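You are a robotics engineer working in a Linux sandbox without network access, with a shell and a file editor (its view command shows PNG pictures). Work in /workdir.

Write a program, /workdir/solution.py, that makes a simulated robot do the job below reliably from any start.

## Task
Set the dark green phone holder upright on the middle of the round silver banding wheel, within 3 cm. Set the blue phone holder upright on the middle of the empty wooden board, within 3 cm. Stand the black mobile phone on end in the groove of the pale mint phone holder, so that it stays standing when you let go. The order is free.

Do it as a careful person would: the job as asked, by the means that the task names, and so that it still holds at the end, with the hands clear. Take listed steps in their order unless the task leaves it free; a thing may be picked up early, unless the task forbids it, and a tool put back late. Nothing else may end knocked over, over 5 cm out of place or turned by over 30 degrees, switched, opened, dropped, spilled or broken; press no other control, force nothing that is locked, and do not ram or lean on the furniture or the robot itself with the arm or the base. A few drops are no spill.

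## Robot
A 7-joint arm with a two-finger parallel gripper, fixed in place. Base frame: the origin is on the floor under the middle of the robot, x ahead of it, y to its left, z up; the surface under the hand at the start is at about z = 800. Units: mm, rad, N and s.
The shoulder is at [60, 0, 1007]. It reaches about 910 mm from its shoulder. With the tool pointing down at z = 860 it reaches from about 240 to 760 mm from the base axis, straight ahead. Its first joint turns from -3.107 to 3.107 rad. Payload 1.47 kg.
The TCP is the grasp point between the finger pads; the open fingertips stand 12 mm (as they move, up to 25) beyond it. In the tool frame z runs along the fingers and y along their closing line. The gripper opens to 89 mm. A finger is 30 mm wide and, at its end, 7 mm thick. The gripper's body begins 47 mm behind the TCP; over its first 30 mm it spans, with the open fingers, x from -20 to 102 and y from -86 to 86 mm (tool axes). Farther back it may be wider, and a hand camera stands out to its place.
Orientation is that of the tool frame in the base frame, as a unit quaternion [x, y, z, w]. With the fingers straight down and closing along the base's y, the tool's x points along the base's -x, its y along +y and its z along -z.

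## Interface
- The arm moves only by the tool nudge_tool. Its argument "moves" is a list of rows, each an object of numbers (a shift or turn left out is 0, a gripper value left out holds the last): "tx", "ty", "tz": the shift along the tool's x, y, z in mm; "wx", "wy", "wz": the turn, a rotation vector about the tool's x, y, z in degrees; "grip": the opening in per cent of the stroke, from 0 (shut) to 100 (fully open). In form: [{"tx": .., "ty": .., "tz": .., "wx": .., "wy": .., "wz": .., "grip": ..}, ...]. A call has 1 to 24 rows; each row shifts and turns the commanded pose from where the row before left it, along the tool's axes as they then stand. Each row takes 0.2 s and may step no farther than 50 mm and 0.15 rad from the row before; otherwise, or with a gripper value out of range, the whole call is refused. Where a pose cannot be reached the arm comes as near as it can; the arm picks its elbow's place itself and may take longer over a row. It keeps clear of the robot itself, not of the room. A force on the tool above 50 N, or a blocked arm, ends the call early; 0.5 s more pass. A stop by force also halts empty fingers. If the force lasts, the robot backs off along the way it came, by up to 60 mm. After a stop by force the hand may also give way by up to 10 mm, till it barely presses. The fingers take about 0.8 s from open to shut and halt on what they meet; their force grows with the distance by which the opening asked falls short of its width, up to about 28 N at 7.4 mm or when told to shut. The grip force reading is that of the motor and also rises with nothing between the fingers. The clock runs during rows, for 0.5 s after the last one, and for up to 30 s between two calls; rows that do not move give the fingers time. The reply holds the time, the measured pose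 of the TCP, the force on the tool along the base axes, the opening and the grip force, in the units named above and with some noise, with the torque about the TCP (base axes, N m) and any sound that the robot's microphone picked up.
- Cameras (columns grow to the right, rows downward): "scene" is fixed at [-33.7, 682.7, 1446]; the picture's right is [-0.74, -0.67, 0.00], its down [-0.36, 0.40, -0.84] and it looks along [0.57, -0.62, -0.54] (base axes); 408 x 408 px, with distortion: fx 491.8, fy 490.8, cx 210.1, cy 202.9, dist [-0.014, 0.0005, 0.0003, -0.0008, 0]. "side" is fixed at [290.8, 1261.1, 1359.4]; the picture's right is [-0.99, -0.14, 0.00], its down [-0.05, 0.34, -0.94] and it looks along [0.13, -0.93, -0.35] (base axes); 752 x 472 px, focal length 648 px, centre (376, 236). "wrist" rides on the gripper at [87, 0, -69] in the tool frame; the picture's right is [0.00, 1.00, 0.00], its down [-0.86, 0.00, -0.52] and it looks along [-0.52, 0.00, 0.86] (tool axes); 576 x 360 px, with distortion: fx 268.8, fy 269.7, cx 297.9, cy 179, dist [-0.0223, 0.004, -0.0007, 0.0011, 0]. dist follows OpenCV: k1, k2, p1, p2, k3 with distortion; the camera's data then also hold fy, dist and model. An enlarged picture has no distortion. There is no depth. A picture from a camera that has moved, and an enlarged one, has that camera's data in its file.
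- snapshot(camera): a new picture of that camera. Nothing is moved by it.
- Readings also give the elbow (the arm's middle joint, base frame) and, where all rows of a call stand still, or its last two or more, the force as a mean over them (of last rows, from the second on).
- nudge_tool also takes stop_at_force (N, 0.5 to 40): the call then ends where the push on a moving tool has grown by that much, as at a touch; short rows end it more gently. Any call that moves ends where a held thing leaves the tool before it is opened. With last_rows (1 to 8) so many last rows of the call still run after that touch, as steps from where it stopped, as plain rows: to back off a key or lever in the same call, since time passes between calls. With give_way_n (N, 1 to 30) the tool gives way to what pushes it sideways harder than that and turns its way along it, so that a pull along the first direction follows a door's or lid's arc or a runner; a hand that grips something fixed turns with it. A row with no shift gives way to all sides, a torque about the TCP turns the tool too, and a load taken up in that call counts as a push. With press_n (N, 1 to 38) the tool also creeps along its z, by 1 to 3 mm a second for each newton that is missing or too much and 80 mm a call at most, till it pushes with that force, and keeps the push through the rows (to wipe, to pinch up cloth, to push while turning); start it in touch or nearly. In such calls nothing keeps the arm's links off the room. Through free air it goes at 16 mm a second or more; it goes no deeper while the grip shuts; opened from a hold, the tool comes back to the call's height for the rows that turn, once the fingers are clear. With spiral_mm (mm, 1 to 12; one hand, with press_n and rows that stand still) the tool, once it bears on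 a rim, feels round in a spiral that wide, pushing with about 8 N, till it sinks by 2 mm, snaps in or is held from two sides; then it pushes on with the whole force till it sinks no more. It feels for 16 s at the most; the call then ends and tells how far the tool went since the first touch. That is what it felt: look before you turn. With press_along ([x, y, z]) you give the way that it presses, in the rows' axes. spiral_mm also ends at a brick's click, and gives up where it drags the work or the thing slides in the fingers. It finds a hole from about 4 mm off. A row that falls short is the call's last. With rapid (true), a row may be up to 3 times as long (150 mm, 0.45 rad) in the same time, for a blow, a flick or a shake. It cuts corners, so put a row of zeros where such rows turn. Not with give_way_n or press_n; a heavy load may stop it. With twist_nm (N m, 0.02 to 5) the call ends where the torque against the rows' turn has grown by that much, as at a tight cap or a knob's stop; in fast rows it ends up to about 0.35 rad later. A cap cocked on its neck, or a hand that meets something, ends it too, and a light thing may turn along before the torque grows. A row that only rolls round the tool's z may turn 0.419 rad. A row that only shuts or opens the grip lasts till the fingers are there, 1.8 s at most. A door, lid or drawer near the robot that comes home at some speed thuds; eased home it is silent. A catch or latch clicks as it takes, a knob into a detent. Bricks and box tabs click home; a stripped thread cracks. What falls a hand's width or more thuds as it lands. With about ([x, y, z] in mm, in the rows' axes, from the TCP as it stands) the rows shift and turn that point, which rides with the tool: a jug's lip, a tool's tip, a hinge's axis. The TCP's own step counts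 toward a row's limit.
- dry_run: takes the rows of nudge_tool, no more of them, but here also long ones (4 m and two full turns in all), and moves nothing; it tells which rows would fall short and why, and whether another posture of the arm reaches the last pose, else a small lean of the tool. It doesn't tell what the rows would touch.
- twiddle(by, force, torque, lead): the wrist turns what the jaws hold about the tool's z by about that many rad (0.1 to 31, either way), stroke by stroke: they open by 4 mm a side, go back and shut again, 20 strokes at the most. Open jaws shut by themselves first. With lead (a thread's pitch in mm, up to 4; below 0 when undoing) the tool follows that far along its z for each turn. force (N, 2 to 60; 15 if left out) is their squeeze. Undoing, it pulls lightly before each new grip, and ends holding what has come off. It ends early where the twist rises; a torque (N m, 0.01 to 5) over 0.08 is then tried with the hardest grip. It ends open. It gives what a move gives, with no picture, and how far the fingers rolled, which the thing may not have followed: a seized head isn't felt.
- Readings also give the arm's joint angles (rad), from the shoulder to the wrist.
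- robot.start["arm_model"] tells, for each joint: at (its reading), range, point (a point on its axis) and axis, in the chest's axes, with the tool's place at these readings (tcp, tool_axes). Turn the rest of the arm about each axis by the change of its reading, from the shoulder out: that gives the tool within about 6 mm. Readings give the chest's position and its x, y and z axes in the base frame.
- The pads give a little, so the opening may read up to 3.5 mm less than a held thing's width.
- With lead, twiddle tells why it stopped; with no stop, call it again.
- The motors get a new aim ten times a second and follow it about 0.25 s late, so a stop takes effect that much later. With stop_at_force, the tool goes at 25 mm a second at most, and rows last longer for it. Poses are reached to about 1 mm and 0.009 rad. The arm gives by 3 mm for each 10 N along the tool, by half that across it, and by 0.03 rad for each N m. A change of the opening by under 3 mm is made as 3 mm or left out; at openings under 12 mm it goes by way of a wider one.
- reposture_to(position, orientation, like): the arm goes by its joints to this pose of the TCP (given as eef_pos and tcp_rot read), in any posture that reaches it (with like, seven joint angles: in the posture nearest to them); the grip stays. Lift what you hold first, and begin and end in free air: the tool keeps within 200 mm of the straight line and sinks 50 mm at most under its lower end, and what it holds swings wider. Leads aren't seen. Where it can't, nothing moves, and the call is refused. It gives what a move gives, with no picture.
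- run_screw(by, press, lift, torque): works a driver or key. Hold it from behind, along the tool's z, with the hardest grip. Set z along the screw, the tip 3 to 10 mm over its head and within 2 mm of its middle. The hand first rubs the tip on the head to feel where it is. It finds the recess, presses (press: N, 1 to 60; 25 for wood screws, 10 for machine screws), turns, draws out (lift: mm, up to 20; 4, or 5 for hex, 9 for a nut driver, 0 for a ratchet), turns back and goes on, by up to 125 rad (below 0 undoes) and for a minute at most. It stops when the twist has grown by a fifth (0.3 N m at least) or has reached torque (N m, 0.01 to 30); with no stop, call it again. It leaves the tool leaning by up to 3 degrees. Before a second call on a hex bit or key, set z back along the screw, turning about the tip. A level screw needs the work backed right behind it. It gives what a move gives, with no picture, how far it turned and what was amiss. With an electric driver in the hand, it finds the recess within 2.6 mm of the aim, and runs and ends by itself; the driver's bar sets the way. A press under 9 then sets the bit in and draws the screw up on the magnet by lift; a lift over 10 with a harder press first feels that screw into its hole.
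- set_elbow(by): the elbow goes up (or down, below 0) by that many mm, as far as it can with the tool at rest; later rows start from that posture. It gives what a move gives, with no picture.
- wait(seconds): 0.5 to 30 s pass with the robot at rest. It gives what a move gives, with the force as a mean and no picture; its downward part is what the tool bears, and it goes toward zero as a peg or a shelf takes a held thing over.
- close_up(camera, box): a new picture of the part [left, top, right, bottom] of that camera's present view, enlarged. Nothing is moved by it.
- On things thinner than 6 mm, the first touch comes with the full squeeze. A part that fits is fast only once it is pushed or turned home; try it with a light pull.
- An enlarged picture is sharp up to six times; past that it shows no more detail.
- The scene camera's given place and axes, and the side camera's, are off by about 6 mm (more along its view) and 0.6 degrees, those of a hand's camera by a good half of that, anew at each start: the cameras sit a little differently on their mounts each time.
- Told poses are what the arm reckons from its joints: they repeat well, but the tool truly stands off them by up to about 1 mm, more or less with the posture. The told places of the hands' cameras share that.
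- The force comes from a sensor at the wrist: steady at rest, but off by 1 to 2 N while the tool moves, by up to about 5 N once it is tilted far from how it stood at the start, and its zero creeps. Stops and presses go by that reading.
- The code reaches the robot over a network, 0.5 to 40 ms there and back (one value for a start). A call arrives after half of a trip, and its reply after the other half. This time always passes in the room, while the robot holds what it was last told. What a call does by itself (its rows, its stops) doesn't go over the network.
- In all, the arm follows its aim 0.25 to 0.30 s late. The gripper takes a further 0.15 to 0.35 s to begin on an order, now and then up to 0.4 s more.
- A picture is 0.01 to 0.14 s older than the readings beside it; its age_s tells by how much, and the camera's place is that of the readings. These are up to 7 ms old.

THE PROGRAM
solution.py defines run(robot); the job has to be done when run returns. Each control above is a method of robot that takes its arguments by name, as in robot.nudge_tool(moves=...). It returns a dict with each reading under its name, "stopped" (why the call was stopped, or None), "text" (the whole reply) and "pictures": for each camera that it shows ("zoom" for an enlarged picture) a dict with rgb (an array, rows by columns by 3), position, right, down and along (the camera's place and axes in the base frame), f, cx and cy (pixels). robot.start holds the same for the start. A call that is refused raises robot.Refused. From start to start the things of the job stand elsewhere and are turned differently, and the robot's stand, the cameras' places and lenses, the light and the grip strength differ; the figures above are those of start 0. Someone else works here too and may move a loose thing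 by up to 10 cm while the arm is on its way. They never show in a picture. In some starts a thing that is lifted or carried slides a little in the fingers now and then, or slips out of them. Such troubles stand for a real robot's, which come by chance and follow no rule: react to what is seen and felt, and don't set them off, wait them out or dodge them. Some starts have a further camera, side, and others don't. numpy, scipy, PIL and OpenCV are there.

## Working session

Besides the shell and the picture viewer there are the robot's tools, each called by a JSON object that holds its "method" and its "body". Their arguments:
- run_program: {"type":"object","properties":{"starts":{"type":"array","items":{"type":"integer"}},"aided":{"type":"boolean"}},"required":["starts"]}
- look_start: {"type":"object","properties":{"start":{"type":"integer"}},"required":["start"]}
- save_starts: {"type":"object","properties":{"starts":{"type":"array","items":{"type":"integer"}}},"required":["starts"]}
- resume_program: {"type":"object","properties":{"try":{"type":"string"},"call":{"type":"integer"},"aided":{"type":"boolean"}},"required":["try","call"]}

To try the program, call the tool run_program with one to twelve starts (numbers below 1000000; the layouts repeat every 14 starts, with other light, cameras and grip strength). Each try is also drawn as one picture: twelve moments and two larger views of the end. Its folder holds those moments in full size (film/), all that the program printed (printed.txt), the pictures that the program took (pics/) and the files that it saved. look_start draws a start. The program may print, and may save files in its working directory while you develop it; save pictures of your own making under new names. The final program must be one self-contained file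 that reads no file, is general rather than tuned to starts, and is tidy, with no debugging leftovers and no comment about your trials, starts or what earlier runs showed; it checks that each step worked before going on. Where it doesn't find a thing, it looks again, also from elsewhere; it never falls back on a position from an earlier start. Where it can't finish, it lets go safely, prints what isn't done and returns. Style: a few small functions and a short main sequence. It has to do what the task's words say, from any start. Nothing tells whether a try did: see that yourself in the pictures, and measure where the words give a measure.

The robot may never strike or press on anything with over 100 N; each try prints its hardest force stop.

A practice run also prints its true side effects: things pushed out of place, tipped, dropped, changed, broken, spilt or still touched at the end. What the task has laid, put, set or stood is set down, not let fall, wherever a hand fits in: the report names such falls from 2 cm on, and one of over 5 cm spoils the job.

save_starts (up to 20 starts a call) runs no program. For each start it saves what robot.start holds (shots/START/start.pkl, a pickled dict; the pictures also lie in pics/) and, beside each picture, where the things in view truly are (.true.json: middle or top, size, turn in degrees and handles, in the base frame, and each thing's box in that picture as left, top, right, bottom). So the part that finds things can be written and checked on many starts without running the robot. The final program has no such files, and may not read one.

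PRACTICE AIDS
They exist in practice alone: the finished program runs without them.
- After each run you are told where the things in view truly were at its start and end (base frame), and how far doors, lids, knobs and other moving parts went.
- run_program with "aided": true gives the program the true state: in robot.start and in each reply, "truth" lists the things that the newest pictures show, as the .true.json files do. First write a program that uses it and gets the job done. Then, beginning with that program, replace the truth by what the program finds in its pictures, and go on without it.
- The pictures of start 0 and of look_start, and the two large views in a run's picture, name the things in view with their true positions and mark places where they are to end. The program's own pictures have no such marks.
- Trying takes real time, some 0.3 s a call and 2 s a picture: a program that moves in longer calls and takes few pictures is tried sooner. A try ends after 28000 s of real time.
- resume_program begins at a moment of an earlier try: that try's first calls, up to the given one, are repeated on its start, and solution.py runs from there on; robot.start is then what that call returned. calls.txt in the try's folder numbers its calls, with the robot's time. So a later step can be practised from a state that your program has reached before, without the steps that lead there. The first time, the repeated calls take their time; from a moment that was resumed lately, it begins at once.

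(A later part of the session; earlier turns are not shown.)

{"method": "run_program", "body": {"starts": [1,2,6,9,13,4], "aided": true}}

```text
start 1: the program ran to its end; ended at 186 s after 137 calls; force stops 0; side effects: none; picture: runs/016_start1/film.png
truly, at the start (base frame, mm): dark green phone holder middle [705.0, 256.0, 817.0], turned 82.0 degrees; banding wheel top top [690.0, -170.0, 860.0], turned -90.0 degrees; blue phone holder middle [753.0, 76.0, 818.0], turned 134.0 degrees; ware board top [368.0, -89.0, 812.0], turned -85.0 degrees; mobile phone middle [565.0, 178.0, 805.0], turned -35.0 degrees; mint phone holder groove top [480.0, 350.0, 806.0], turned -90.0 degrees; ware board middle [368.0, -89.0, 806.0], turned -85.0 degrees; needle tool middle [611.0, 21.0, 805.0], turned -138.0 degrees; banding wheel middle [690.0, -170.0, 854.0], turned to 0.0 degrees (shut 0.0, open 360.0); banding wheel base middle [690.0, -170.0, 820.0], turned -90.0 degrees
truly, at the end (base frame, mm): dark green phone holder middle [705.0, 256.0, 817.0], turned 82.0 degrees; banding wheel top top [690.0, -170.0, 860.0], turned -90.0 degrees; blue phone holder middle [753.0, 76.0, 818.0], turned 134.0 degrees; ware board top [368.0, -89.0, 812.0], turned -85.0 degrees; mobile phone middle [478.0, 377.0, 878.0], turned 0.0 degrees; mint phone holder groove top [479.0, 350.0, 806.0], turned -90.0 degrees; needle tool middle [611.0, 21.0, 805.0], turned -138.0 degrees; mint phone holder middle [479.0, 358.0, 820.0], turned -90.0 degrees; lime green phone holder middle [825.0, 325.0, 820.0], turned -171.0 degrees; banding wheel middle [690.0, -170.0, 854.0], turned to 0.0 degrees (shut 0.0, open 360.0)
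truly, parts that move: banding wheel turns from 0 (shut) to 360 (open) degrees: 0 at the start, 0 to 0 on the way, 0 at the end; kiln door latch turns from 0 (shut) to 90 (open) degrees: -0 at the start, -0 to -0 on the way, -0 at the end; phone side button slides from 0 (shut) to 1 (open) mm: -0 at the start, -0 to -0 on the way, -0 at the end; volume down button slides from 0 (shut) to 1 (open) mm: -0 at the start, -0 to -0 on the way, -0 at the end; volume up button slides from 0 (shut) to 1 (open) mm: -0 at the start, -0 to -0 on the way, -0 at the end
dropping at 20 [479.2, 426.4, 880.4, 90.1, 13.9]
Setback: dropped
Done: both holders are in place and the phone stands in the groove.

start 2: the program ran to its end; ended at 184 s after 133 calls; force stops 0; side effects: none; picture: runs/016_start2/film.png
truly, at the start (base frame, mm): dark green phone holder middle [734.0, 132.0, 817.0], turned 74.0 degrees; banding wheel top top [640.0, -120.0, 860.0], turned -90.0 degrees; blue phone holder middle [695.0, 250.0, 818.0], turned 4.0 degrees; ware board top [316.0, 61.0, 812.0], turned -84.0 degrees; mobile phone middle [586.0, 305.0, 806.0], turned -3.0 degrees; mint phone holder groove top [430.0, 400.0, 806.0], turned -90.0 degrees; bisque phone holder middle [500.0, -299.0, 818.0], turned -10.0 degrees; banding wheel middle [640.0, -120.0, 854.0], turned to 0.0 degrees (shut 0.0, open 360.0); damp clay phone holder middle [640.0, -301.0, 819.0], turned 10.0 degrees; banding wheel base middle [640.0, -120.0, 820.0], turned -90.0 degrees; ware board middle [316.0, 61.0, 806.0], turned -84.0 degrees; phone charging pad middle [580.0, -465.0, 805.0], turned -90.0 degrees; needle tool middle [561.0, 71.0, 805.0], turned -138.0 degrees
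truly, at the end (base frame, mm): dark green phone holder middle [734.0, 132.0, 817.0], turned 74.0 degrees; banding wheel top top [640.0, -120.0, 860.0], turned -90.0 degrees; blue phone holder middle [695.0, 250.0, 818.0], turned 4.0 degrees; ware board top [316.0, 61.0, 812.0], turned -84.0 degrees; mobile phone middle [428.0, 426.0, 878.0], turned -1.0 degrees; mint phone holder groove top [430.0, 399.0, 806.0], turned -91.0 degrees; needle tool middle [561.0, 71.0, 805.0], turned -138.0 degrees; banding wheel middle [640.0, -120.0, 854.0], turned to 0.0 degrees (shut 0.0, open 360.0); lime green phone holder middle [775.0, 375.0, 820.0], turned -171.0 degrees; black glaze brush middle [814.0, -25.0, 806.0], turned -87.0 degrees; banding wheel base middle [640.0, -120.0, 820.0], turned -90.0 degrees; mint glaze jar lid middle [973.0, 155.0, 889.0], turned -96.0 degrees; lime glaze jar lid middle [965.0, 270.0, 889.0], turned -90.0 degrees; red glaze brush middle [859.0, -20.0, 806.0], turned -82.0 degrees; mint phone holder middle [430.0, 407.0, 820.0], turned -91.0 degrees; ware board middle [316.0, 61.0, 806.0], turned -84.0 degrees
truly, parts that move: banding wheel turns from 0 (shut) to 360 (open) degrees: 0 at the start, 0 to 0 on the way, 0 at the end; kiln power switch turns from -12 (shut) to 12 (open) degrees: -12 at the start, -12 to -12 on the way, -12 at the end; volume down button slides from 0 (shut) to 1 (open) mm: -0 at the start, -0 to -0 on the way, -0 at the end; phone side button slides from 0 (shut) to 1 (open) mm: -0 at the start, -0 to -0 on the way, -0 at the end; volume up button slides from 0 (shut) to 1 (open) mm: -0 at the start, -0 to -0 on the way, -0 at the end
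dropping at 21 [428.1, 471.7, 899.1, 90.0, 28.8]
Setback: dropped
Done: both holders are in place and the phone stands in the groove.

start 6: the program ran to its end; ended at 235 s after 169 calls; force stops 0; side effects: none; picture: runs/016_start6/film.png
truly, at the start (base frame, mm): dark green phone holder middle [704.0, 264.0, 817.0], turned -92.0 degrees; banding wheel top top [640.0, -120.0, 860.0], turned -90.0 degrees; blue phone holder middle [807.0, 194.0, 818.0], turned 81.0 degrees; ware board top [304.0, 114.0, 812.0], turned -106.0 degrees; mobile phone middle [551.0, 263.0, 805.0], turned -32.0 degrees; mint phone holder groove top [430.0, 400.0, 806.0], turned -90.0 degrees; banding wheel middle [640.0, -120.0, 854.0], turned to 0.0 degrees (shut 0.0, open 360.0); banding wheel base middle [640.0, -120.0, 820.0], turned -90.0 degrees; bisque phone holder middle [500.0, -299.0, 818.0], turned -10.0 degrees; needle tool middle [561.0, 71.0, 805.0], turned -138.0 degrees; ware board middle [304.0, 114.0, 806.0], turned -106.0 degrees; damp clay phone holder middle [639.0, -301.0, 819.0], turned 10.0 degrees; black glaze brush middle [814.0, -25.0, 806.0], turned -87.0 degrees; bisque test tile middle [780.0, -270.0, 803.0], turned -86.0 degrees
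truly, at the end (base frame, mm): dark green phone holder middle [704.0, 264.0, 817.0], turned -92.0 degrees; banding wheel top top [640.0, -120.0, 860.0], turned -90.0 degrees; blue phone holder middle [807.0, 194.0, 818.0], turned 81.0 degrees; ware board top [304.0, 114.0, 812.0], turned -106.0 degrees; mobile phone middle [432.0, 427.0, 878.0], turned 179.0 degrees; needle tool middle [561.0, 71.0, 805.0], turned -138.0 degrees; banding wheel middle [640.0, -120.0, 854.0], turned to 0.0 degrees (shut 0.0, open 360.0); lime green phone holder middle [775.0, 375.0, 820.0], turned -171.0 degrees; black glaze brush middle [814.0, -25.0, 806.0], turned -87.0 degrees; banding wheel base middle [640.0, -120.0, 820.0], turned -90.0 degrees; mint glaze jar lid middle [973.0, 155.0, 889.0], turned -96.0 degrees; lime glaze jar lid middle [965.0, 270.0, 889.0], turned -90.0 degrees; red glaze brush middle [859.0, -20.0, 806.0], turned -82.0 degrees; mint phone holder middle [431.0, 408.0, 820.0], turned -91.0 degrees; ware board middle [304.0, 114.0, 806.0], turned -106.0 degrees
truly, parts that move: banding wheel turns from 0 (shut) to 360 (open) degrees: 0 at the start, 0 to 0 on the way, 0 at the end; kiln door latch turns from 0 (shut) to 90 (open) degrees: -0 at the start, -0 to -0 on the way, -0 at the end; kiln power switch turns from -12 (shut) to 12 (open) degrees: -12 at the start, -12 to -12 on the way, -12 at the end; volume down button slides from 0 (shut) to 1 (open) mm: -0 at the start, -0 to -0 on the way, -0 at the end; phone side button slides from 0 (shut) to 1 (open) mm: -0 at the start, -0 to -0 on the way, -0 at the end; volume up button slides from 0 (shut) to 1 (open) mm: -0 at the start, -0 to -0 on the way, -0 at the end
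dropping at 15 [455.1, 436.2, 861.8, 84.3, -0.3]
Setback: dropped
Setback: there is no free way for the phone
Done: both holders are in place and the phone stands in the groove.

start 9: the program ran to its end; ended at 257 s after 187 calls; force stops 0; side effects: none; picture: runs/016_start9/film.png
truly, at the start (base frame, mm): dark green phone holder middle [730.0, 88.0, 817.0], turned -83.0 degrees; banding wheel top top [640.0, -170.0, 860.0], turned -90.0 degrees; blue phone holder middle [854.0, 153.0, 818.0], turned -62.0 degrees; ware board top [352.0, 71.0, 812.0], turned 95.0 degrees; mobile phone middle [552.0, 350.0, 805.0], turned -161.0 degrees; mint phone holder groove top [430.0, 350.0, 806.0], turned -90.0 degrees; ware board middle [352.0, 71.0, 806.0], turned 95.0 degrees; needle tool middle [561.0, 21.0, 805.0], turned -138.0 degrees; banding wheel middle [640.0, -170.0, 854.0], turned to 0.0 degrees (shut 0.0, open 360.0); banding wheel base middle [640.0, -170.0, 820.0], turned -90.0 degrees; phone side button middle [523.0, 317.0, 806.0], slid to -0.0 (shut 0.0, open 1.0); mint phone holder middle [430.0, 358.0, 820.0], turned -90.0 degrees
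truly, at the end (base frame, mm): dark green phone holder middle [730.0, 88.0, 817.0], turned -83.0 degrees; banding wheel top top [640.0, -170.0, 860.0], turned -90.0 degrees; blue phone holder middle [854.0, 153.0, 818.0], turned -62.0 degrees; ware board top [352.0, 71.0, 812.0], turned 95.0 degrees; mobile phone middle [431.0, 374.0, 878.0], turned 2.0 degrees; mint phone holder groove top [431.0, 347.0, 806.0], turned -88.0 degrees; needle tool middle [561.0, 21.0, 805.0], turned -138.0 degrees; lime green phone holder middle [775.0, 325.0, 820.0], turned -171.0 degrees; mint phone holder middle [431.0, 355.0, 820.0], turned -88.0 degrees; banding wheel middle [640.0, -170.0, 854.0], turned to 0.0 degrees (shut 0.0, open 360.0); lime glaze jar lid middle [965.0, 220.0, 889.0], turned -90.0 degrees; ware board middle [352.0, 71.0, 806.0], turned 95.0 degrees; mint glaze jar lid middle [973.0, 105.0, 889.0], turned -96.0 degrees; black glaze brush middle [814.0, -75.0, 806.0], turned -87.0 degrees; banding wheel base middle [640.0, -170.0, 820.0], turned -90.0 degrees
truly, parts that move: banding wheel turns from 0 (shut) to 360 (open) degrees: 0 at the start, 0 to 0 on the way, 0 at the end; phone side button slides from 0 (shut) to 1 (open) mm: -0 at the start, -0 to -0 on the way, -0 at the end; kiln power switch turns from -12 (shut) to 12 (open) degrees: -12 at the start, -12 to -12 on the way, -12 at the end; volume down button slides from 0 (shut) to 1 (open) mm: -0 at the start, -0 to -0 on the way, -0 at the end; volume up button slides from 0 (shut) to 1 (open) mm: -0 at the start, -0 to -0 on the way, -0 at the end
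dropping at 22 [431.1, 408.6, 913.9, 90.3, 42.9]
Setback: dropped
Setback: the phone has slid in the fingers
Done: both holders are in place and the phone stands in the groove.

start 13: the program ran to its end; ended at 100 s after 78 calls; force stops 0; side effects: none; picture: runs/016_start13/film.png
truly, at the start (base frame, mm): dark green phone holder middle [664.0, -13.0, 817.0], turned -163.0 degrees; banding wheel top top [640.0, -370.0, 860.0], turned -90.0 degrees; blue phone holder middle [832.0, -31.0, 818.0], turned 146.0 degrees; ware board top [327.0, -64.0, 812.0], turned -81.0 degrees; mobile phone middle [611.0, 149.0, 805.0], turned -105.0 degrees; mint phone holder groove top [430.0, 150.0, 806.0], turned -90.0 degrees; ware board middle [327.0, -64.0, 806.0], turned -81.0 degrees; needle tool middle [561.0, -179.0, 805.0], turned -138.0 degrees; banding wheel middle [640.0, -370.0, 854.0], turned to 0.0 degrees (shut 0.0, open 360.0); mint phone holder middle [430.0, 158.0, 820.0], turned -90.0 degrees; banding wheel base middle [640.0, -370.0, 820.0], turned -90.0 degrees
truly, at the end (base frame, mm): dark green phone holder middle [664.0, -13.0, 817.0], turned -163.0 degrees; banding wheel top top [640.0, -370.0, 860.0], turned -90.0 degrees; blue phone holder middle [832.0, -31.0, 818.0], turned 146.0 degrees; ware board top [327.0, -64.0, 812.0], turned -81.0 degrees; mobile phone middle [432.0, 173.0, 878.0], turned 6.0 degrees; mint phone holder groove top [433.0, 146.0, 806.0], turned -84.0 degrees; lime green phone holder middle [775.0, 125.0, 820.0], turned -171.0 degrees; mint phone holder middle [432.0, 155.0, 820.0], turned -84.0 degrees; green glaze jar lid middle [973.0, 135.0, 889.0], turned -81.0 degrees; blue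 glaze jar lid middle [965.0, 250.0, 889.0], turned -81.0 degrees; lime glaze jar lid middle [965.0, 20.0, 889.0], turned -90.0 degrees; thick dowel middle [789.0, 410.0, 813.0], turned -86.0 degrees; slab guide stick middle [630.0, 472.0, 815.0], turned -90.0 degrees; needle tool middle [561.0, -179.0, 805.0], turned -138.0 degrees
truly, parts that move: banding wheel turns from 0 (shut) to 360 (open) degrees: 0 at the start, 0 to 0 on the way, 0 at the end; volume down button slides from 0 (shut) to 1 (open) mm: -0 at the start, -0 to -0 on the way, -0 at the end; phone side button slides from 0 (shut) to 1 (open) mm: -0 at the start, -0 to -0 on the way, -0 at the end; volume up button slides from 0 (shut) to 1 (open) mm: -0 at the start, -0 to -0 on the way, -0 at the end
dropping at 24 [431.2, 181.9, 937.2, 89.1, 72.2]
Setback: dropped
Done: both holders are in place and the phone stands in the groove.

start 4: the program ran to its end; ended at 177 s after 127 calls; force stops 0; side effects: none; picture: runs/016_start4/film.png
truly, at the start (base frame, mm): dark green phone holder middle [803.0, 158.0, 817.0], turned -138.0 degrees; banding wheel top top [640.0, -220.0, 860.0], turned -90.0 degrees; blue phone holder middle [709.0, 37.0, 818.0], turned -118.0 degrees; ware board top [352.0, -94.0, 812.0], turned -99.0 degrees; mobile phone middle [581.0, 351.0, 805.0], turned 143.0 degrees; mint phone holder groove top [430.0, 300.0, 806.0], turned -90.0 degrees; ware board middle [352.0, -94.0, 806.0], turned -99.0 degrees; banding wheel middle [640.0, -220.0, 854.0], turned to 0.0 degrees (shut 0.0, open 360.0); bisque phone holder middle [500.0, -399.0, 818.0], turned -10.0 degrees; banding wheel base middle [640.0, -220.0, 820.0], turned -90.0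 degrees; needle tool middle [561.0, -29.0, 805.0], turned -138.0 degrees; damp clay phone holder middle [639.0, -401.0, 819.0], turned 10.0 degrees
truly, at the end (base frame, mm): dark green phone holder middle [803.0, 158.0, 817.0], turned -138.0 degrees; banding wheel top top [640.0, -220.0, 860.0], turned -90.0 degrees; blue phone holder middle [709.0, 37.0, 818.0], turned -118.0 degrees; ware board top [352.0, -94.0, 812.0], turned -99.0 degrees; mobile phone middle [469.0, 390.0, 806.0], turned -88.0 degrees; mint phone holder groove top [430.0, 300.0, 806.0], turned -90.0 degrees; needle tool middle [561.0, -29.0, 805.0], turned -138.0 degrees; lime green phone holder middle [775.0, 275.0, 820.0], turned -171.0 degrees; mint phone holder middle [430.0, 308.0, 820.0], turned -90.0 degrees; phone side button middle [492.0, 352.0, 806.0], slid to -0.0 (shut 0.0, open 1.0); lime glaze jar lid middle [965.0, 170.0, 889.0], turned -90.0 degrees; mint glaze jar lid middle [973.0, 55.0, 889.0], turned -96.0 degrees; green glaze jar lid middle [973.0, 285.0, 889.0], turned -81.0 degrees; lime glaze jar middle [965.0, 170.0, 846.0], turned -90.0 degrees
truly, parts that move: banding wheel turns from 0 (shut) to 360 (open) degrees: 0 at the start, 0 to 0 on the way, 0 at the end; kiln door latch turns from 0 (shut) to 90 (open) degrees: -0 at the start, -0 to -0 on the way, -0 at the end; phone side button slides from 0 (shut) to 1 (open) mm: -0 at the start, -0 to -0 on the way, -0 at the end; volume down button slides from 0 (shut) to 1 (open) mm: -0 at the start, -0 to -0 on the way, -0 at the end; volume up button slides from 0 (shut) to 1 (open) mm: -0 at the start, -0 to -0 on the way, -0 at the end
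dropping at 13 [475.2, 369.0, 862.2, 24.7, 0.3]
Setback: dropped
Setback: there is no room or reach to grip the phone
Setback: there is no room or reach to grip the phone
Not done: the phone is not on the mint holder.
```

```bash
cd /workdir; ls; ls dev; wc -l dev/p*.py; cat dev/mk.sh; ls runs | tail -20
```

```text
__pycache__
dev
pics
runs
shots
solution.py
start0
util.py
aidedworld.py
ba.py
col.py
drop.py
e1.py
e2.py
explib.py
fing.py
harness.py
mk.sh
moves.py
off.py
off2.py
p1.py
p2.py
p3.py
p3a.py
p4.py
p5.py
plantest.py
shape.py
show.py
solution_v1.py
sub.py
trace.py
truemount.py
  153 dev/p1.py
  172 dev/p2.py
  333 dev/p3.py
  219 dev/p3a.py
  137 dev/p4.py
  177 dev/p5.py
   24 dev/plantest.py
 1215 total
cd /workdir; cat dev/p1.py dev/p2.py dev/p3.py dev/p4.py dev/p5.py $1 > solution.py; python3 -m py_compile solution.py && wc -l solution.py
010_start1
010_start2
010_start3
010_start4
010_start5
010_start6
011_start1
011_start10
011_start12
011_start13
011_start19
011_start2
011_start4
011_start6
016_start1
016_start13
016_start2
016_start4
016_start6
016_start9
```

```bash
cd /workdir; cat dev/p1.py dev/p2.py
```

```text
"""Sets the dark green holder on the banding wheel and the blue one on the board,
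and stands the phone in the mint holder.

Things are found by fitting their outlines to pictures of the hand camera. Grips
and paths are chosen by reach and by clearance. Units: mm, degrees (joints: rad), N.
Frames are 4 x 4 matrices; a thing's frame lies in the middle of its underside.
"""
from collections import namedtuple
from contextlib import suppress
from operator import itemgetter

import cv2
import numpy as np
from scipy.ndimage import gaussian_filter, map_coordinates
from scipy.optimize import least_squares, minimize
from scipy.spatial import cKDTree
from scipy.spatial.transform import Rotation


class Setback(Exception):
    """A step did not go as planned."""


# ---------------------------------------------------------------- geometry

def frame(x=0.0, y=0.0, z=0.0, yaw=0.0, pitch=0.0):
    """Frame(s) at x, y, z whose x axis heads towards yaw and is raised by pitch."""
    x, y, z, a, b = np.broadcast_arrays(x, y, z, np.radians(yaw), np.radians(pitch))
    ca, sa, cb, sb, nil = np.cos(a), np.sin(a), np.cos(b), np.sin(b), 0.0 * x
    rows = [[ca * cb, -sa, -ca * sb, x], [sa * cb, ca, -sa * sb, y],
            [sb, nil, cb, z], [nil, nil, nil, nil + 1]]
    return np.moveaxis(np.array(rows, float), (0, 1), (-2, -1))


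def tool_frame(x, y, z, heading, tilt):
    """Tool pose with the camera towards heading and the fingers tilted that way."""
    return frame(x, y, z, heading, tilt) @ np.diag([1.0, -1.0, -1.0, 1.0])


def apply(pose, points):
    return np.asarray(points, float) @ np.swapaxes(pose[..., :3, :3], -1, -2) + pose[..., None, :3, 3]


def raised(pose, height):
    return frame(z=height) @ pose


def nudged(pose, change):
    """A frame shifted along and turned about its own axes."""
    step = frame(*change[:3])
    step[:3, :3] = Rotation.from_rotvec(change[3:], degrees=True).as_matrix()
    return pose @ step


def yaw_of(pose):
    return np.degrees(np.arctan2(pose[1, 0], pose[0, 0]))


def wrap(angle):
    return (angle + 180.0) % 360.0 - 180.0


def grid(*axes):
    return np.stack(np.meshgrid(*axes, indexing="ij"), -1).reshape(-1, len(axes)).astype(float)


def within(a, b, distance=np.inf, angle=np.inf):
    """Whether two frames are no farther apart than this."""
    step = np.linalg.solve(a, b)
    return np.linalg.norm(step[:3, 3]) <= distance and Rotation.from_matrix(step[:3, :3]).magnitude() <= np.radians(angle)


# ---------------------------------------------------------------- shapes

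def slab(length, width, low, high, radius=0.0, x=0.0):
    """Corners of a plate with rounded corners."""
    angle = np.radians(np.arange(5.0, 360.0, 10.0) if radius else [45, 135, 225, 315])
    way = np.c_[np.cos(angle), np.sin(angle)]
    rim = np.sign(way) * [length / 2 - radius, width / 2 - radius] + radius * way + [x, 0]
    return np.vstack([np.c_[rim, np.full(len(rim), z)] for z in (low, high)])


def roll(x, width, height, length):
    """Corners of a clay roll that lies along y."""
    angle = np.radians(np.arange(0.0, 360.0, 15.0))
    way = np.c_[np.cos(angle), np.sin(angle)]
    rim = np.sign(way) * np.abs(way) ** 0.85 * [width / 2, height / 2] + [x, height / 2]
    return np.vstack([np.insert(rim, 1, y, axis=1) for y in (-length / 2, length / 2)])


def holder(big, small, length):
    """Two rolls (x, width, height) on a floor, the big one towards -x."""
    floor = slab(small[0] - big[0], length - 1, 0, GROOVE_FLOOR, x=(big[0] + small[0]) / 2)
    return [roll(*big, length), roll(*small, length), floor]


TABLE = 800.0
GROOVE_FLOOR = 6.0
GROOVE_X = 8.0
PHONE_LENGTH, PHONE_WIDTH, PHONE_THICKNESS = 154.0, 76.0, 11.0

# Convex parts of each thing. The phone's x axis points to its top end.
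SHAPES = {
    "wheel": [slab(180, 180, 50, 60, radius=89.9)],
    "board": [slab(300, 220, 0, 12)],
    "phone": [slab(PHONE_LENGTH - 1, PHONE_WIDTH - 1, 2, PHONE_THICKNESS - 1, radius=11)],
    "lime": holder((-18.5, 39.0, 40.0), (26.0, 24.0, 28.0), 76.0),
    "green": holder((-25.5, 33.2, 33.0), (28.8, 27.0, 28.0), 71.6),
    "blue": holder((-20.2, 35.0, 34.0), (26.0, 23.5, 27.5), 73.2),
    "mint": holder((-20.7, 42.0, 38.0), (28.2, 24.0, 27.0), 73.5),
}
BASES, HOLDERS = ("wheel", "board"), ("lime", "green", "blue", "mint")
TITLES = {"wheel": "banding wheel", "board": "empty board", "phone": "phone",
          "green": "dark green holder", "blue": "blue holder", "mint": "mint holder"}

# Frames in the middle of the phone's bottom end and of its top end, with x towards its middle.
FEET = [frame(yaw=flip) @ frame(-PHONE_LENGTH / 2, 0, PHONE_THICKNESS / 2) for flip in (0, 180)]
INSERT_LEAN, RELEASE_LEAN, REST_LEAN = 4.0, 20.0, 24.0


def top_of(name):
    return max(part[:, 2].max() for part in SHAPES[name])


def solid(name, pitch=3.0):
    """Points that fill a thing, from its top down to what it stands on."""
    filled = []
    for part in SHAPES[name]:
        low, high = part.min(0), part.max(0)
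        counts = np.ceil((high - [low[0], low[1], 0]) / pitch).astype(int) + 1
        points = grid(*(np.linspace(a, b, n) for a, b, n in zip([low[0], low[1], 0], high, counts)))
        filled.append(points[np.hypot(*points[:, :2].T) <= np.hypot(*part[:, :2].T).max() + 0.1])
    return np.vstack(filled)


def fingertip(opening):
    """How far the fingertips stand beyond the TCP; they swing forward as they shut."""
    return np.sqrt(55.0 ** 2 - (opening / 2 - 8.9) ** 2) - 30.0


def finger_points(opening):
    """Points on the outside of the finger towards +y, in the tool frame."""
    half, tip = opening / 2, fingertip(opening)
    return np.vstack([grid(np.linspace(-16, 16, 5), [half, half + 7], [tip, tip - 14]),
                      grid([-16, 16], [half], [tip - 42]), grid([-8, 8], [half + 14], [tip - 11, tip - 26]),
                      grid([-9, 9], [half + 22], [tip - 42]), grid([-9, 9], [half + 42], [tip - 68])])


def hand_points(opening):
    """Points on the outside of the whole hand with its camera, in the tool frame."""
    side = np.vstack([finger_points(opening), grid([-22, 22], [0, 25, 50], [-47]), grid([-36, 36], [0, 50], [-110]),
                      grid([-58], [0, 20], [-74, -112]), grid([80, 104], [14], [-52]), grid([110], [14], [-72])])
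    return np.vstack([side, side * [1, -1, 1]])


# ---------------------------------------------------------------- the arm

OPEN = 88.8
SAFE_HEIGHT = TABLE + 230
SHOULDER, WRIST, EASY_REACH = (60, 0, 1007), (0, 0, -247), 650
HOME = tool_frame(480, 0, TABLE + 280, 0, 0)


class Kinematics:
    """The arm's model; every method works on many postures at once."""

    def __init__(self, start):
        model, chest = start["arm_model"], np.eye(4)
        chest[:3, :3], chest[:3, 3] = np.transpose(start["chest axes"]), start["chest position"]
        self.zero, self.limits = np.array(model["at"]), np.array(model["range"]).T
        self.points, self.axes = apply(chest, model["point"]), np.array(model["axis"]) @ chest[:3, :3].T
        tool = np.eye(4)
        tool[:3, :3], tool[:3, 3] = np.transpose(model["tool_axes"]), model["tcp"]
        self.tool = chest @ tool

    def forward(self, joints):
        """Tool poses, and the points and axes of the joints."""
        moved, points, axes = np.tile(np.eye(4), (len(joints), 1, 1)), [], []
        for point, axis, angle in zip(self.points, self.axes, (joints - self.zero).T):
            points.append(moved[:, :3, :3] @ point + moved[:, :3, 3])
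            axes.append(moved[:, :3, :3] @ axis)
            turn = np.tile(np.eye(4), (len(joints), 1, 1))
            turn[:, :3, :3] = Rotation.from_rotvec(np.outer(angle, axis)).as_matrix()
            turn[:, :3, 3] = point - turn[:, :3, :3] @ point
            moved = moved @ turn
        return moved @ self.tool, np.stack(points, 1), np.stack(axes, 1)

    def solve(self, poses, joints, rounds):
        """Postures near the given ones that reach the poses, and by how much they miss."""
        low, high = self.limits[0] + 0.12, self.limits[1] - 0.12
        for _ in range(rounds + 1):
            tool, points, axes = self.forward(joints)
            turn = Rotation.from_matrix(poses[:, :3, :3] @ tool[:, :3, :3].transpose(0, 2, 1)).as_rotvec()
            error = np.c_[poses[:, :3, 3] - tool[:, :3, 3], 200 * turn]
            rates = np.concatenate([np.cross(axes, tool[:, None, :3, 3] - points), 200 * axes], 2)
            rates *= np.where((joints <= low) | (joints >= high), 0.1, 1.0)[..., None]
            normal = rates.transpose(0, 2, 1) @ rates + 100 * np.eye(6)
            step = (rates @ np.linalg.solve(normal, error[..., None]))[..., 0]
            step *= np.minimum(1, 0.4 / (np.abs(step).max(1, keepdims=True) + 1e-9))
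            joints = np.clip(joints + step, low, high)
        return joints, np.linalg.norm(error, axis=1)

    def posture(self, poses):
        """Postures with the elbow up that reach the poses, and by how much they miss."""
        bearing = np.arctan2(poses[:, 1, 3], poses[:, 0, 3] - self.points[0, 0])
        heading = np.arctan2(poses[:, 0, 1], -poses[:, 1, 1])
        seeds = np.tile([0.0, 0.4, 0.0, 1.6, 0.0, 1.2, 0.0], (len(poses), 1))
        seeds[:, 0], seeds[:, 6] = bearing, np.radians(wrap(np.degrees(bearing - heading)))
        return self.solve(poses, seeds, 40)

    def follow(self, paths, joints):
        """Postures along paths of poses, and the worst miss of each path."""
        postures, worst = [], np.zeros(len(paths))
        for poses in paths.transpose(1, 0, 2, 3):
            joints, miss = self.solve(poses, joints, 4)
            postures.append(joints)
            worst = np.maximum(worst, miss)
        return np.stack(postures, 1), worst


def rows_through(start, poses, step, turn=6.0):
    """Rows for nudge_tool that lead from start straight through the poses."""
    rows = []
    for pose in poses:
        shift = start[:3, :3].T @ (pose[:3, 3] - start[:3, 3])
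        spin = Rotation.from_matrix(start[:3, :3].T @ pose[:3, :3]).as_rotvec(degrees=True)
        count = int(max(1, np.ceil(np.linalg.norm(shift) / step), np.ceil(np.linalg.norm(spin) / turn)))
        for done in range(count):
            along = Rotation.from_rotvec(-spin * done / count, degrees=True).apply(shift)
            rows.append(dict(zip(("tx", "ty", "tz", "wx", "wy", "wz"), (np.r_[along, spin] / count).tolist())))
        start = pose
    return rows


def lifted(pose, height):
    """A tool pose raised, and drawn towards the base so far that the wrist stays in reach."""
    wrist = apply(pose, [WRIST])[0] - SHOULDER
    out, reach = np.hypot(*wrist[:2]), max(np.linalg.norm(wrist), EASY_REACH)
    excess = max(0, out - np.sqrt(max(0, reach ** 2 - (wrist[2] + height) ** 2)))
    return frame(*-wrist[:2] / out * excess, height) @ pose


def hover(pose):
    """Where the hand looks before it goes down to a pose, and where it comes up again."""
    return lifted(pose, 90)


def above(pose):
    """The pose at a height that clears everything."""
    return lifted(pose, SAFE_HEIGHT - pose[2, 3]) if pose[2, 3] < SAFE_HEIGHT else pose


class Arm:
    """Moves the robot and keeps its latest readings."""

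    def __init__(self, robot):
        self.robot, self.model, self.shut = robot, Kinematics(robot.start), False
        self.read(robot.start)

    def read(self, reply):
        self.pose = np.eye(4)
        self.pose[:3, :3] = Rotation.from_quat(reply["tcp_rot"]).as_matrix()
        self.pose[:3, 3] = reply["eef_pos"]
        self.opening, self.force = reply["grip_width"], np.array(reply["contact_force"])
        return reply["stopped"]

    def rest(self):
        """Lets the arm come to rest, for a sharp picture and fresh readings."""
        self.read(self.robot.wait(seconds=0.5))

    def holds(self):
        return self.shut and self.opening > 20

    def run_rows(self, rows, **options):
        """Returns why the rows were stopped, or None."""
        for first in range(0, len(rows), 24):
            stopped = self.read(self.robot.nudge_tool(moves=rows[first:first + 24], **options))
            if stopped:
                return stopped
        return None

    def move(self, *poses, step=35.0, **options):
        stopped = self.run_rows(rows_through(self.pose, poses, step), **options)
        if stopped:
            raise Setback(f"a move was stopped: {stopped}")
        if not within(self.pose, poses[-1], 12):
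            raise Setback("a move fell short")

    def settle(self, pose):
        """Removes the small error that a longer move leaves."""
        for _ in range(2):
            if not within(self.pose, pose, 0.7, 0.5):
                self.move(pose)

    def feel_down(self, depth, step=1.0, force=3.0):
        """Creeps down by depth at most; tells whether something was touched."""
        start = self.pose[2, 3]
        stopped = self.run_rows(rows_through(self.pose, [raised(self.pose, -depth)], step), stop_at_force=force)
        return bool(stopped) or start - self.pose[2, 3] < depth - 3

    def grip(self, opening):
        self.shut = opening == 0
        self.read(self.robot.nudge_tool(moves=[{"grip": float(min(100, 100 * opening / OPEN))}]))

    def rise(self):
        """Goes up from between the things to a height that clears them all."""
        way = [pose for pose in (hover(self.pose), above(self.pose)) if self.pose[2, 3] + 5 < pose[2, 3] < SAFE_HEIGHT + 1]
        self.run_rows(rows_through(self.pose, way, 25.0))

    def swing(self, pose, like):
        self.read(self.robot.reposture_to(position=pose[:3, 3].tolist(), like=like.tolist(),
                                          orientation=Rotation.from_matrix(pose[:3, :3]).as_quat().tolist()))

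    def travel(self, pose, like=None):
        """Takes the empty hand to a pose, high over the things on the table."""
        self.rise()
        high = above(pose)
        like = self.model.posture(high[None])[0][0] if like is None else like
        try:
            self.swing(high, like)
        except self.robot.Refused:
            self.swing(HOME, self.model.posture(HOME[None])[0][0])
            self.swing(high, like)
        if high is not pose:
            self.move(pose)
```

```bash
cd /workdir; cat dev/p3.py
```

```text
# ---------------------------------------------------------------- pictures

# Straight edges of an open finger's outline, in the tool frame.
FINGER_EDGES = [((-10, 44.4, 10.3), (10, 44.4, 10.1)), ((-14.1, 44.4, -22), (-14.1, 44.4, 5)),
                ((15.5, 51.4, -3), (15.4, 51.4, 6)), ((17.2, 51.4, -26), (16.9, 51.4, -12)),
                ((14.7, 47.5, 10.5), (14.7, 50.5, 10.5))]

# Ranges of colours_of(), less the table's own colour.
COLOURS = {
    "table": [(-0.25, 0.15), (-0.50, 0.30), (-3.0, 0.4)],
    "wheel": [(0.17, 0.35), (0.25, 0.50), (-0.1, 3.0)],
    "board": [(0.05, 0.26), (0.03, 0.29), (0.2, 1.6)],
    "lime": [(0.20, 1.20), (-3.0, -0.05), (0.0, 3.0)],
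    "mint": [(0.34, 0.70), (0.00, 0.40), (-0.6, 3.0)],
    "green": [(0.33, 1.50), (-0.20, 0.38), (-3.0, 0.25)],
    "blue": [(0.28, 1.20), (0.50, 1.30), (-3.0, 0.45)],
    "cards": [(0.62, 1.40), (0.28, 0.68), (0.05, 1.2)],
    "black": [(0.15, 3.00), (0.25, 1.20), (-3.0, -0.35)],
}

# Which parts of each thing show which colour. The phone's screen shows teal cards.
CARDS = [slab(72, 60, 10.5, 10.5, x=-12.5)]
LOOKS = {name: [(name, parts)] for name, parts in SHAPES.items()}
LOOKS["phone"] = [("cards", CARDS), ("black", [slab(50, 70, 10.5, 10.5, x=50), slab(25, 70, 10.5, 10.5, x=-62.5)])]

GOOD_MATCH = 0.42
ROBOT_RADIUS = 170.0
CELL = 4.0
AREA = np.stack(np.meshgrid(np.arange(100, 1100, CELL), np.arange(-600, 700, CELL)), -1)


def colours_of(rgb):
    """Green over red, blue over green, and brightness, as logarithms."""
    red, green, blue = np.log(cv2.GaussianBlur(np.float32(rgb), (0, 0), 0.7) + 6).transpose(2, 0, 1)
    return np.dstack([green - red, blue - green, green])


def grown(mask, by):
    """A mask grown by so many pixels, or shrunk."""
    disc = cv2.getStructuringElement(cv2.MORPH_ELLIPSE, (2 * abs(by) + 1,) * 2)
    return (cv2.dilate if by > 0 else cv2.erode)(mask, disc)


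class View:
    """A camera without distortion, the pixels that nothing hides and the colours seen."""

    def __init__(self, lens, pose, free=None, colours=None):
        self.lens, self.pose, self.free, self.colours = lens, pose, free, colours

    def project(self, points):
        seen = (points - self.pose[:3, 3]) @ (self.pose[:3, :3] @ self.lens.T)
        return np.clip(seen[..., :2] / np.maximum(seen[..., 2:], 1.0), -1500, 1500)

    def outline(self, parts, pose):
        """The pixels that convex parts at a pose cover."""
        mask = np.zeros(self.free.shape, np.uint8)
        for part in parts:
            corners = np.int32(np.rint(16 * self.project(apply(pose, part))))
            cv2.fillConvexPoly(mask, cv2.convexHull(corners), 1, shift=4)
        return mask

    def sample(self, image, points):
        """The image's values where a grid of points appears; 0 outside."""
        return cv2.remap(np.float32(image), np.float32(self.project(points)), None, cv2.INTER_LINEAR)

    def likeness(self, colour):
        low, high = np.float32(COLOURS[colour]).T
        margin = np.minimum(self.colours - low, high - self.colours) / np.float32([0.06, 0.08, 0.25])
        return np.clip(0.5 + margin.min(-1), 0, 1)

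    def without(self, parts, pose):
        """The view less what the parts hide."""
        return View(self.lens, self.pose, self.free & ~grown(self.outline(parts, pose), 3), self.colours)

    def around(self, name, pose, size=300):
        """The part of the view around a thing, brought to a fixed size."""
        pixels = np.clip(self.project(apply(pose, np.vstack(SHAPES[name]))), 0, self.free.shape[::-1])
        scale = 0.65 * size / max(np.ptp(pixels, axis=0).max(), 20.0)
        warp = np.c_[scale * np.eye(2), size / 2 - scale * (pixels.min(0) + pixels.max(0)) / 2]
        free, colours = (cv2.warpAffine(image, warp, (size, size)) for image in (self.free, self.colours))
        return View(np.vstack([warp, [0, 0, 1]]) @ self.lens, self.pose, free, colours)

    def shows(self, name, pose):
        """Whether most of the thing's upper side is in view."""
        camera = np.linalg.solve(pose, self.pose[:, 3])[:3]
        share = self.sample(self.free, apply(pose, solid(name, 20.0))[None]).mean()
        return share > 0.5 and camera[2] > 0.4 * np.linalg.norm(camera)


def overhead(corner, shape):
    """A view from far above with one pixel for each cell, the first at the corner's x and y."""
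    return View(np.diag([1e7 / CELL, 1e7 / CELL, 1]), frame(*corner, -1e7), np.ones(shape))


def undistorted(picture):
    lens = np.array([[picture["f"], 0, picture["cx"]], [0, picture["fy"], picture["cy"]], [0, 0, 1]])
    pose = np.eye(4)
    pose[:3] = np.transpose([picture[key] for key in ("right", "down", "along", "position")])
    rgb = cv2.undistort(picture["rgb"], lens, np.array(picture["dist"], float))
    return View(lens, pose, np.pad(np.ones(np.subtract(rgb.shape[:2], 6), np.uint8), 3), colours_of(rgb))


def mount_error(views, given):
    """How far the camera sits off its given place on the hand, from the outline of the open fingers."""
    red = np.max([view.colours[..., 2] - view.colours[..., 0] for view in views], 0)
    red = cv2.resize(red, None, fx=3, fy=3, interpolation=cv2.INTER_CUBIC)
    dark = np.uint8(red < np.percentile(red[len(red) * 2 // 3:], [10, 50]).mean())
    distance = (cv2.distanceTransform(1 - dark, cv2.DIST_L2, 0) - cv2.distanceTransform(dark, cv2.DIST_L2, 0)) / 3
    edges = np.vstack([np.linspace(a, b, 8) for a, b in FINGER_EDGES])
    edges = np.vstack([edges, edges * [1, -1, 1]])

    def misfit(error):
        pixels = View(views[0].lens, nudged(given, error)).project(edges)
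        return np.r_[map_coordinates(distance, 3 * pixels.T[::-1] + 1, order=1, mode="nearest"),
                     error[:3] / 3.5, error[3:] / 0.12]

    guesses = np.c_[grid([-5, 0, 5], [-5, 0, 5]), np.zeros((9, 4))]
    fits = [least_squares(misfit, guess, loss="soft_l1", x_scale=[1, 1, 1, 0.1, 0.1, 0.1]) for guess in guesses]
    return min(fits, key=lambda result: result.cost).x


# ---------------------------------------------------------------- finding things

def search(views, name, ground, vacant):
    """Roughly where on the ground, in the vacant cells, the thing's colours and size are best found."""
    points = np.dstack([AREA, ground + 0.8 * top_of(name)])
    seen = np.maximum(sum(view.sample(view.free, points) for view in views), 0.5)
    maps = {colour: sum(view.sample(view.likeness(colour) * view.free, points) for view in views) / seen * vacant
            for colour, _ in LOOKS[name]}
    half = int(np.hypot(*np.vstack(SHAPES[name])[:, :2].T).max() / CELL) + 6
    stencil, found = overhead([-half * CELL] * 2, [2 * half + 1] * 2), []
    for yaw in np.arange(0, {"wheel": 1, "phone": 360}.get(name, 180), 7.5):
        whole, score = stencil.outline(SHAPES[name], frame(yaw=yaw)), 1.0
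        ring = grown(whole, 4) - whole
        for colour, parts in LOOKS[name]:
            inside = stencil.outline(parts, frame(yaw=yaw))
            score = np.minimum(score, cv2.filter2D(maps[colour], -1, inside / inside.sum() - ring / ring.sum()))
        best = np.unravel_index(score.argmax(), score.shape)
        found.append((score[best], *AREA[best], ground[best], yaw))
    return frame(*max(found)[1:])


def belonging(view, mask):
    """For each pixel, from 1 to -1: whether its colour is rather found inside the mask or around it."""
    bins = np.int32(np.clip((view.colours - [-0.5, -0.8, -2.8]) / [0.04, 0.05, 0.14], 0, 39))
    index, shares = np.ravel_multi_index(bins.transpose(2, 0, 1), (40, 40, 40)), []
    for region in (grown(mask, -4), grown(mask, 30) - grown(mask, 4)):
        counts = np.bincount(index[region & view.free > 0], minlength=40 ** 3).reshape(40, 40, 40)
        shares.append(gaussian_filter(counts / max(1, counts.sum()), 1.2).ravel())
    return np.float32((shares[0] - shares[1]) / (shares[0] + shares[1] + 1e-6))[index] * view.free


def fit(views, name, guesses, axes=None, pivot=None):
    """The pose near one of the guesses whose outline fits best.

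    It changes along these axes of the pivot (shifts 0 to 2, turns 3 to 5), by default as on a table.
    """
    axes = axes or ([0, 1] if name == "wheel" else [0, 1, 5])
    pivot = frame(*guesses[0][:3, 3]) if pivot is None else pivot

    def improved(guess, maps, size):
        def moved(change):
            return nudged(pivot, change @ np.eye(6)[axes]) @ np.linalg.solve(pivot, guess)

        def misfit(change):
            pose = moved(change)
            return -sum(np.vdot(view.outline(parts, pose), weights) for view, parts, weights in maps)

        options = {"initial_simplex": size * np.eye(len(axes) + 1)[:, 1:], "xatol": size / 20, "fatol": np.inf}
        result = minimize(misfit, np.zeros(len(axes)), method="Nelder-Mead", options=options)
        return result.fun, moved(result.x)

    maps = [(view, parts, (view.likeness(colour) - 0.35) * view.free) for view in views for colour, parts in LOOKS[name]]
    for size in (6.0, 3.0, 1.5):
        ranked = sorted((improved(guess, maps, size) for guess in guesses), key=lambda result: result[0])
        guesses = [pose for _, pose in ranked]
        maps = [(view, parts, belonging(view, view.outline(parts, guesses[0])))
                for view in views for parts in [SHAPES[name]] + [CARDS] * (name == "phone")]
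    return guesses[0]


def match(views, name, pose):
    """Up to 1: how well the views show the thing's colours at a pose, and none of them around it."""
    scores = []
    for colour, parts in LOOKS[name]:
        sums = np.zeros((2, 2))
        for view in views:
            whole = view.outline(SHAPES[name], pose)
            regions = np.stack([view.outline(parts, pose), grown(whole, 24) - grown(whole, 4)]) * view.free
            sums += np.c_[(regions * view.likeness(colour)).sum((1, 2)), regions.sum((1, 2))]
        inside, outside = sums[:, 0] / np.maximum(sums[:, 1], 1)
        scores.append(inside - outside)
    return min(scores)


def refined(views, name, guess, turns=(0,), axes=None):
    """The exact pose of a thing near the guess, at one of these turns, and how well it matches."""
    views = [view.around(name, guess) for view in views if view.shows(name, guess)]
    guesses = [guess @ frame(yaw=turn) for turn in (turns if name in HOLDERS else (0,))]
    pose = fit(views, name, guesses, axes)
    return pose, match(views, name, pose)


def clutter(views, poses):
    """Points that fill whatever else is on the table, each cell up to where the views agree best."""
    images, levels, spreads, filled = [], np.arange(7.0, 130.0, 5.0), [], []
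    for view in views:
        known = sum(grown(view.outline(SHAPES[name], pose), 3) for name, pose in poses.items())
        images.append(np.dstack([view.colours, (1 - view.likeness("table")) * (known == 0)]))
    for level in levels:
        points = np.dstack([AREA, np.full(AREA.shape[:2], TABLE + level)])
        seen = np.array([view.sample(view.free, points) > 0.99 for view in views])[..., None]
        values = np.array([view.sample(image, points) for view, image in zip(views, images)])
        count = seen.sum(0)[..., 0]
        mean = (values * seen).sum(0) / np.maximum(count, 1)[..., None]
        spread = np.where(count > 1, np.abs((values - mean) * seen).sum((0, 3)) / np.maximum(count - 1, 1), 1)
        spreads.append(cv2.GaussianBlur(np.minimum(spread, 1), (0, 0), 2.5) + level / 2000)
        filled.append((count > 1) & (np.where(seen, values, 1)[..., 3].min(0) > 0.5))
    filled = np.cumprod([cv2.medianBlur(np.uint8(layer), 3) for layer in filled], 0)
    tops = cv2.dilate(levels[np.argmin(spreads, 0)] * filled[0], np.ones((7, 7)))
    layer, row, column = np.nonzero(filled * (levels[:, None, None] <= tops))
    return np.c_[AREA[row, column], TABLE + levels[layer] + 3]


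def resting_poses(mint):
    """The phone's poses when it leans in the groove on either end."""
    return [mint @ frame(GROOVE_X + 4, 0, GROOVE_FLOOR + 2, 180, 90 - REST_LEAN) @ np.linalg.inv(foot) for foot in FEET]


# Tool poses (x, y, heading, tilt) for an overview, and further ones for when a thing is missing.
STATIONS = [(400, -100, 0, 10), (520, -400, 0, 25), (560, -250, 90, 25), (600, 0, 90, 31),
            (600, 230, 90, 31), (560, 400, 90, 31), (620, 150, 0, 42)]
MORE_STATIONS = [(600, -200, 0, 42), (340, -330, 0, 25), (400, 100, 0, 25), (420, 380, 0, 25), (600, 380, 0, 45)]


class World:
    """What the hand camera has shown of the things on the table."""

    def __init__(self, arm):
        self.arm, self.poses, self.clutter, self.phone_stands = arm, {}, None, False
        self.mount_error = self.table_colour = None

    def shoot(self):
        """A picture from here, and the tool's pose."""
        self.arm.rest()
        return undistorted(self.arm.robot.snapshot(camera="wrist")["pictures"]["wrist"]), self.arm.pose

    def calibrate(self, shots):
        views = [view for view, _ in shots]
        self.mount_error = mount_error(views, np.mean([np.linalg.solve(tool, view.pose) for view, tool in shots], 0))
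        self.table_colour = np.median([view.colours[:200] for view in views], (0, 1, 2))

    def corrected(self, view, tool):
        """The view from the camera's true place, less the fingers and the table's colour."""
        view = View(view.lens, nudged(view.pose, self.mount_error), view.free, view.colours - self.table_colour)
        finger = finger_points(self.arm.opening)
        return view.without([finger, finger * [1, -1, 1]], tool)

    def view(self):
        return self.corrected(*self.shoot())

    def pose(self, name):
        if name not in self.poses:
            raise Setback(f"the {TITLES[name]} is not to be seen")
        return self.poses[name]

    def ground_for(self, name):
        """For each cell: how high the thing would stand there, and whether there is room for it."""
        ground, vacant = np.full(AREA.shape[:2], TABLE), np.ones(AREA.shape[:2], bool)
        for other, pose in self.poses.items():
            covered = overhead(AREA[0, 0], ground.shape).outline(SHAPES[other], pose) > 0
            if other not in BASES:
                vacant &= ~covered
            elif name not in BASES:
                ground[covered] += top_of(other)
        return ground, (vacant | (name in BASES)) & (np.linalg.norm(AREA, axis=-1) > ROBOT_RADIUS)

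    def locate(self, name, views):
        """Finds a thing where it was, else anywhere in the views; forgets it if they don't show it."""
        last = self.poses.pop(name, None)
        pose, score = (None, 0) if last is None else refined(views, name, last, (0, 90, 270))
        if score < GOOD_MATCH:
            pose, score = refined(views, name, search(views, name, *self.ground_for(name)), (0, 90, 180, 270))
        if score >= GOOD_MATCH:
            self.poses[name] = pose

    def locate_phone(self, views):
        """Finds the phone lying flat, propped on something or standing in the groove."""
        self.poses.pop("phone", None)
        flat = search(views, "phone", *self.ground_for("phone"))
        rests = resting_poses(self.poses["mint"]) if "mint" in self.poses else []
        pose, score = max((refined(views, "phone", guess, axes=[0, 1, 2, 3, 4, 5]) for guess in [flat] + rests), key=itemgetter(1))
        level = frame(*pose[:2, 3], flat[2, 3], yaw_of(pose))
        if score >= GOOD_MATCH:
            self.poses["phone"] = level if within(pose, level, 8, 5) else pose
        self.phone_stands = score >= GOOD_MATCH and any(within(pose, rest, 20, 15) for rest in rests)

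    def phone_hides_mint(self):
        phone, mint = self.poses.get("phone"), self.poses.get("mint")
        return phone is not None and mint is not None and phone[2, 3] > TABLE + 12 and within(phone, mint, 120)

    def survey(self):
        """Finds all things from above, and looks from more places if one is missing."""
        shots, before_mint = [], []
        if "mint" in self.poses:
            before_mint = [(*apply(self.poses["mint"], [[140, 0, 0]])[0, :2], yaw_of(self.poses["mint"]) + 180, 42)]
        for stations in (before_mint + STATIONS, MORE_STATIONS):
            for x, y, heading, tilt in stations:
                with suppress(self.arm.robot.Refused):
                    self.arm.travel(tool_frame(x, y, TABLE + 320, heading, tilt))
                    shots.append(self.shoot())
            if self.mount_error is None:
                self.calibrate(shots)
            views = [self.corrected(*shot) for shot in shots]
            for name in SHAPES:
                if name == "phone":
                    self.locate_phone(views)
                elif not (name == "mint" and self.phone_hides_mint()):
                    self.locate(name, views)
            if set(SHAPES) - set(self.poses) <= {"lime"}:
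                break
        self.clutter = cKDTree(clutter(views, self.poses), balanced_tree=False)

    def stays_put(self, name):
        """Looks for a thing from here; tells whether it is where it was."""
        last = self.pose(name)
        self.locate(name, [self.view()])
        return within(last, self.pose(name), 7, 7)

    def obstacles(self, names):
        return cKDTree(np.vstack([apply(self.poses[name], solid(name)) for name in names]), balanced_tree=False)
```

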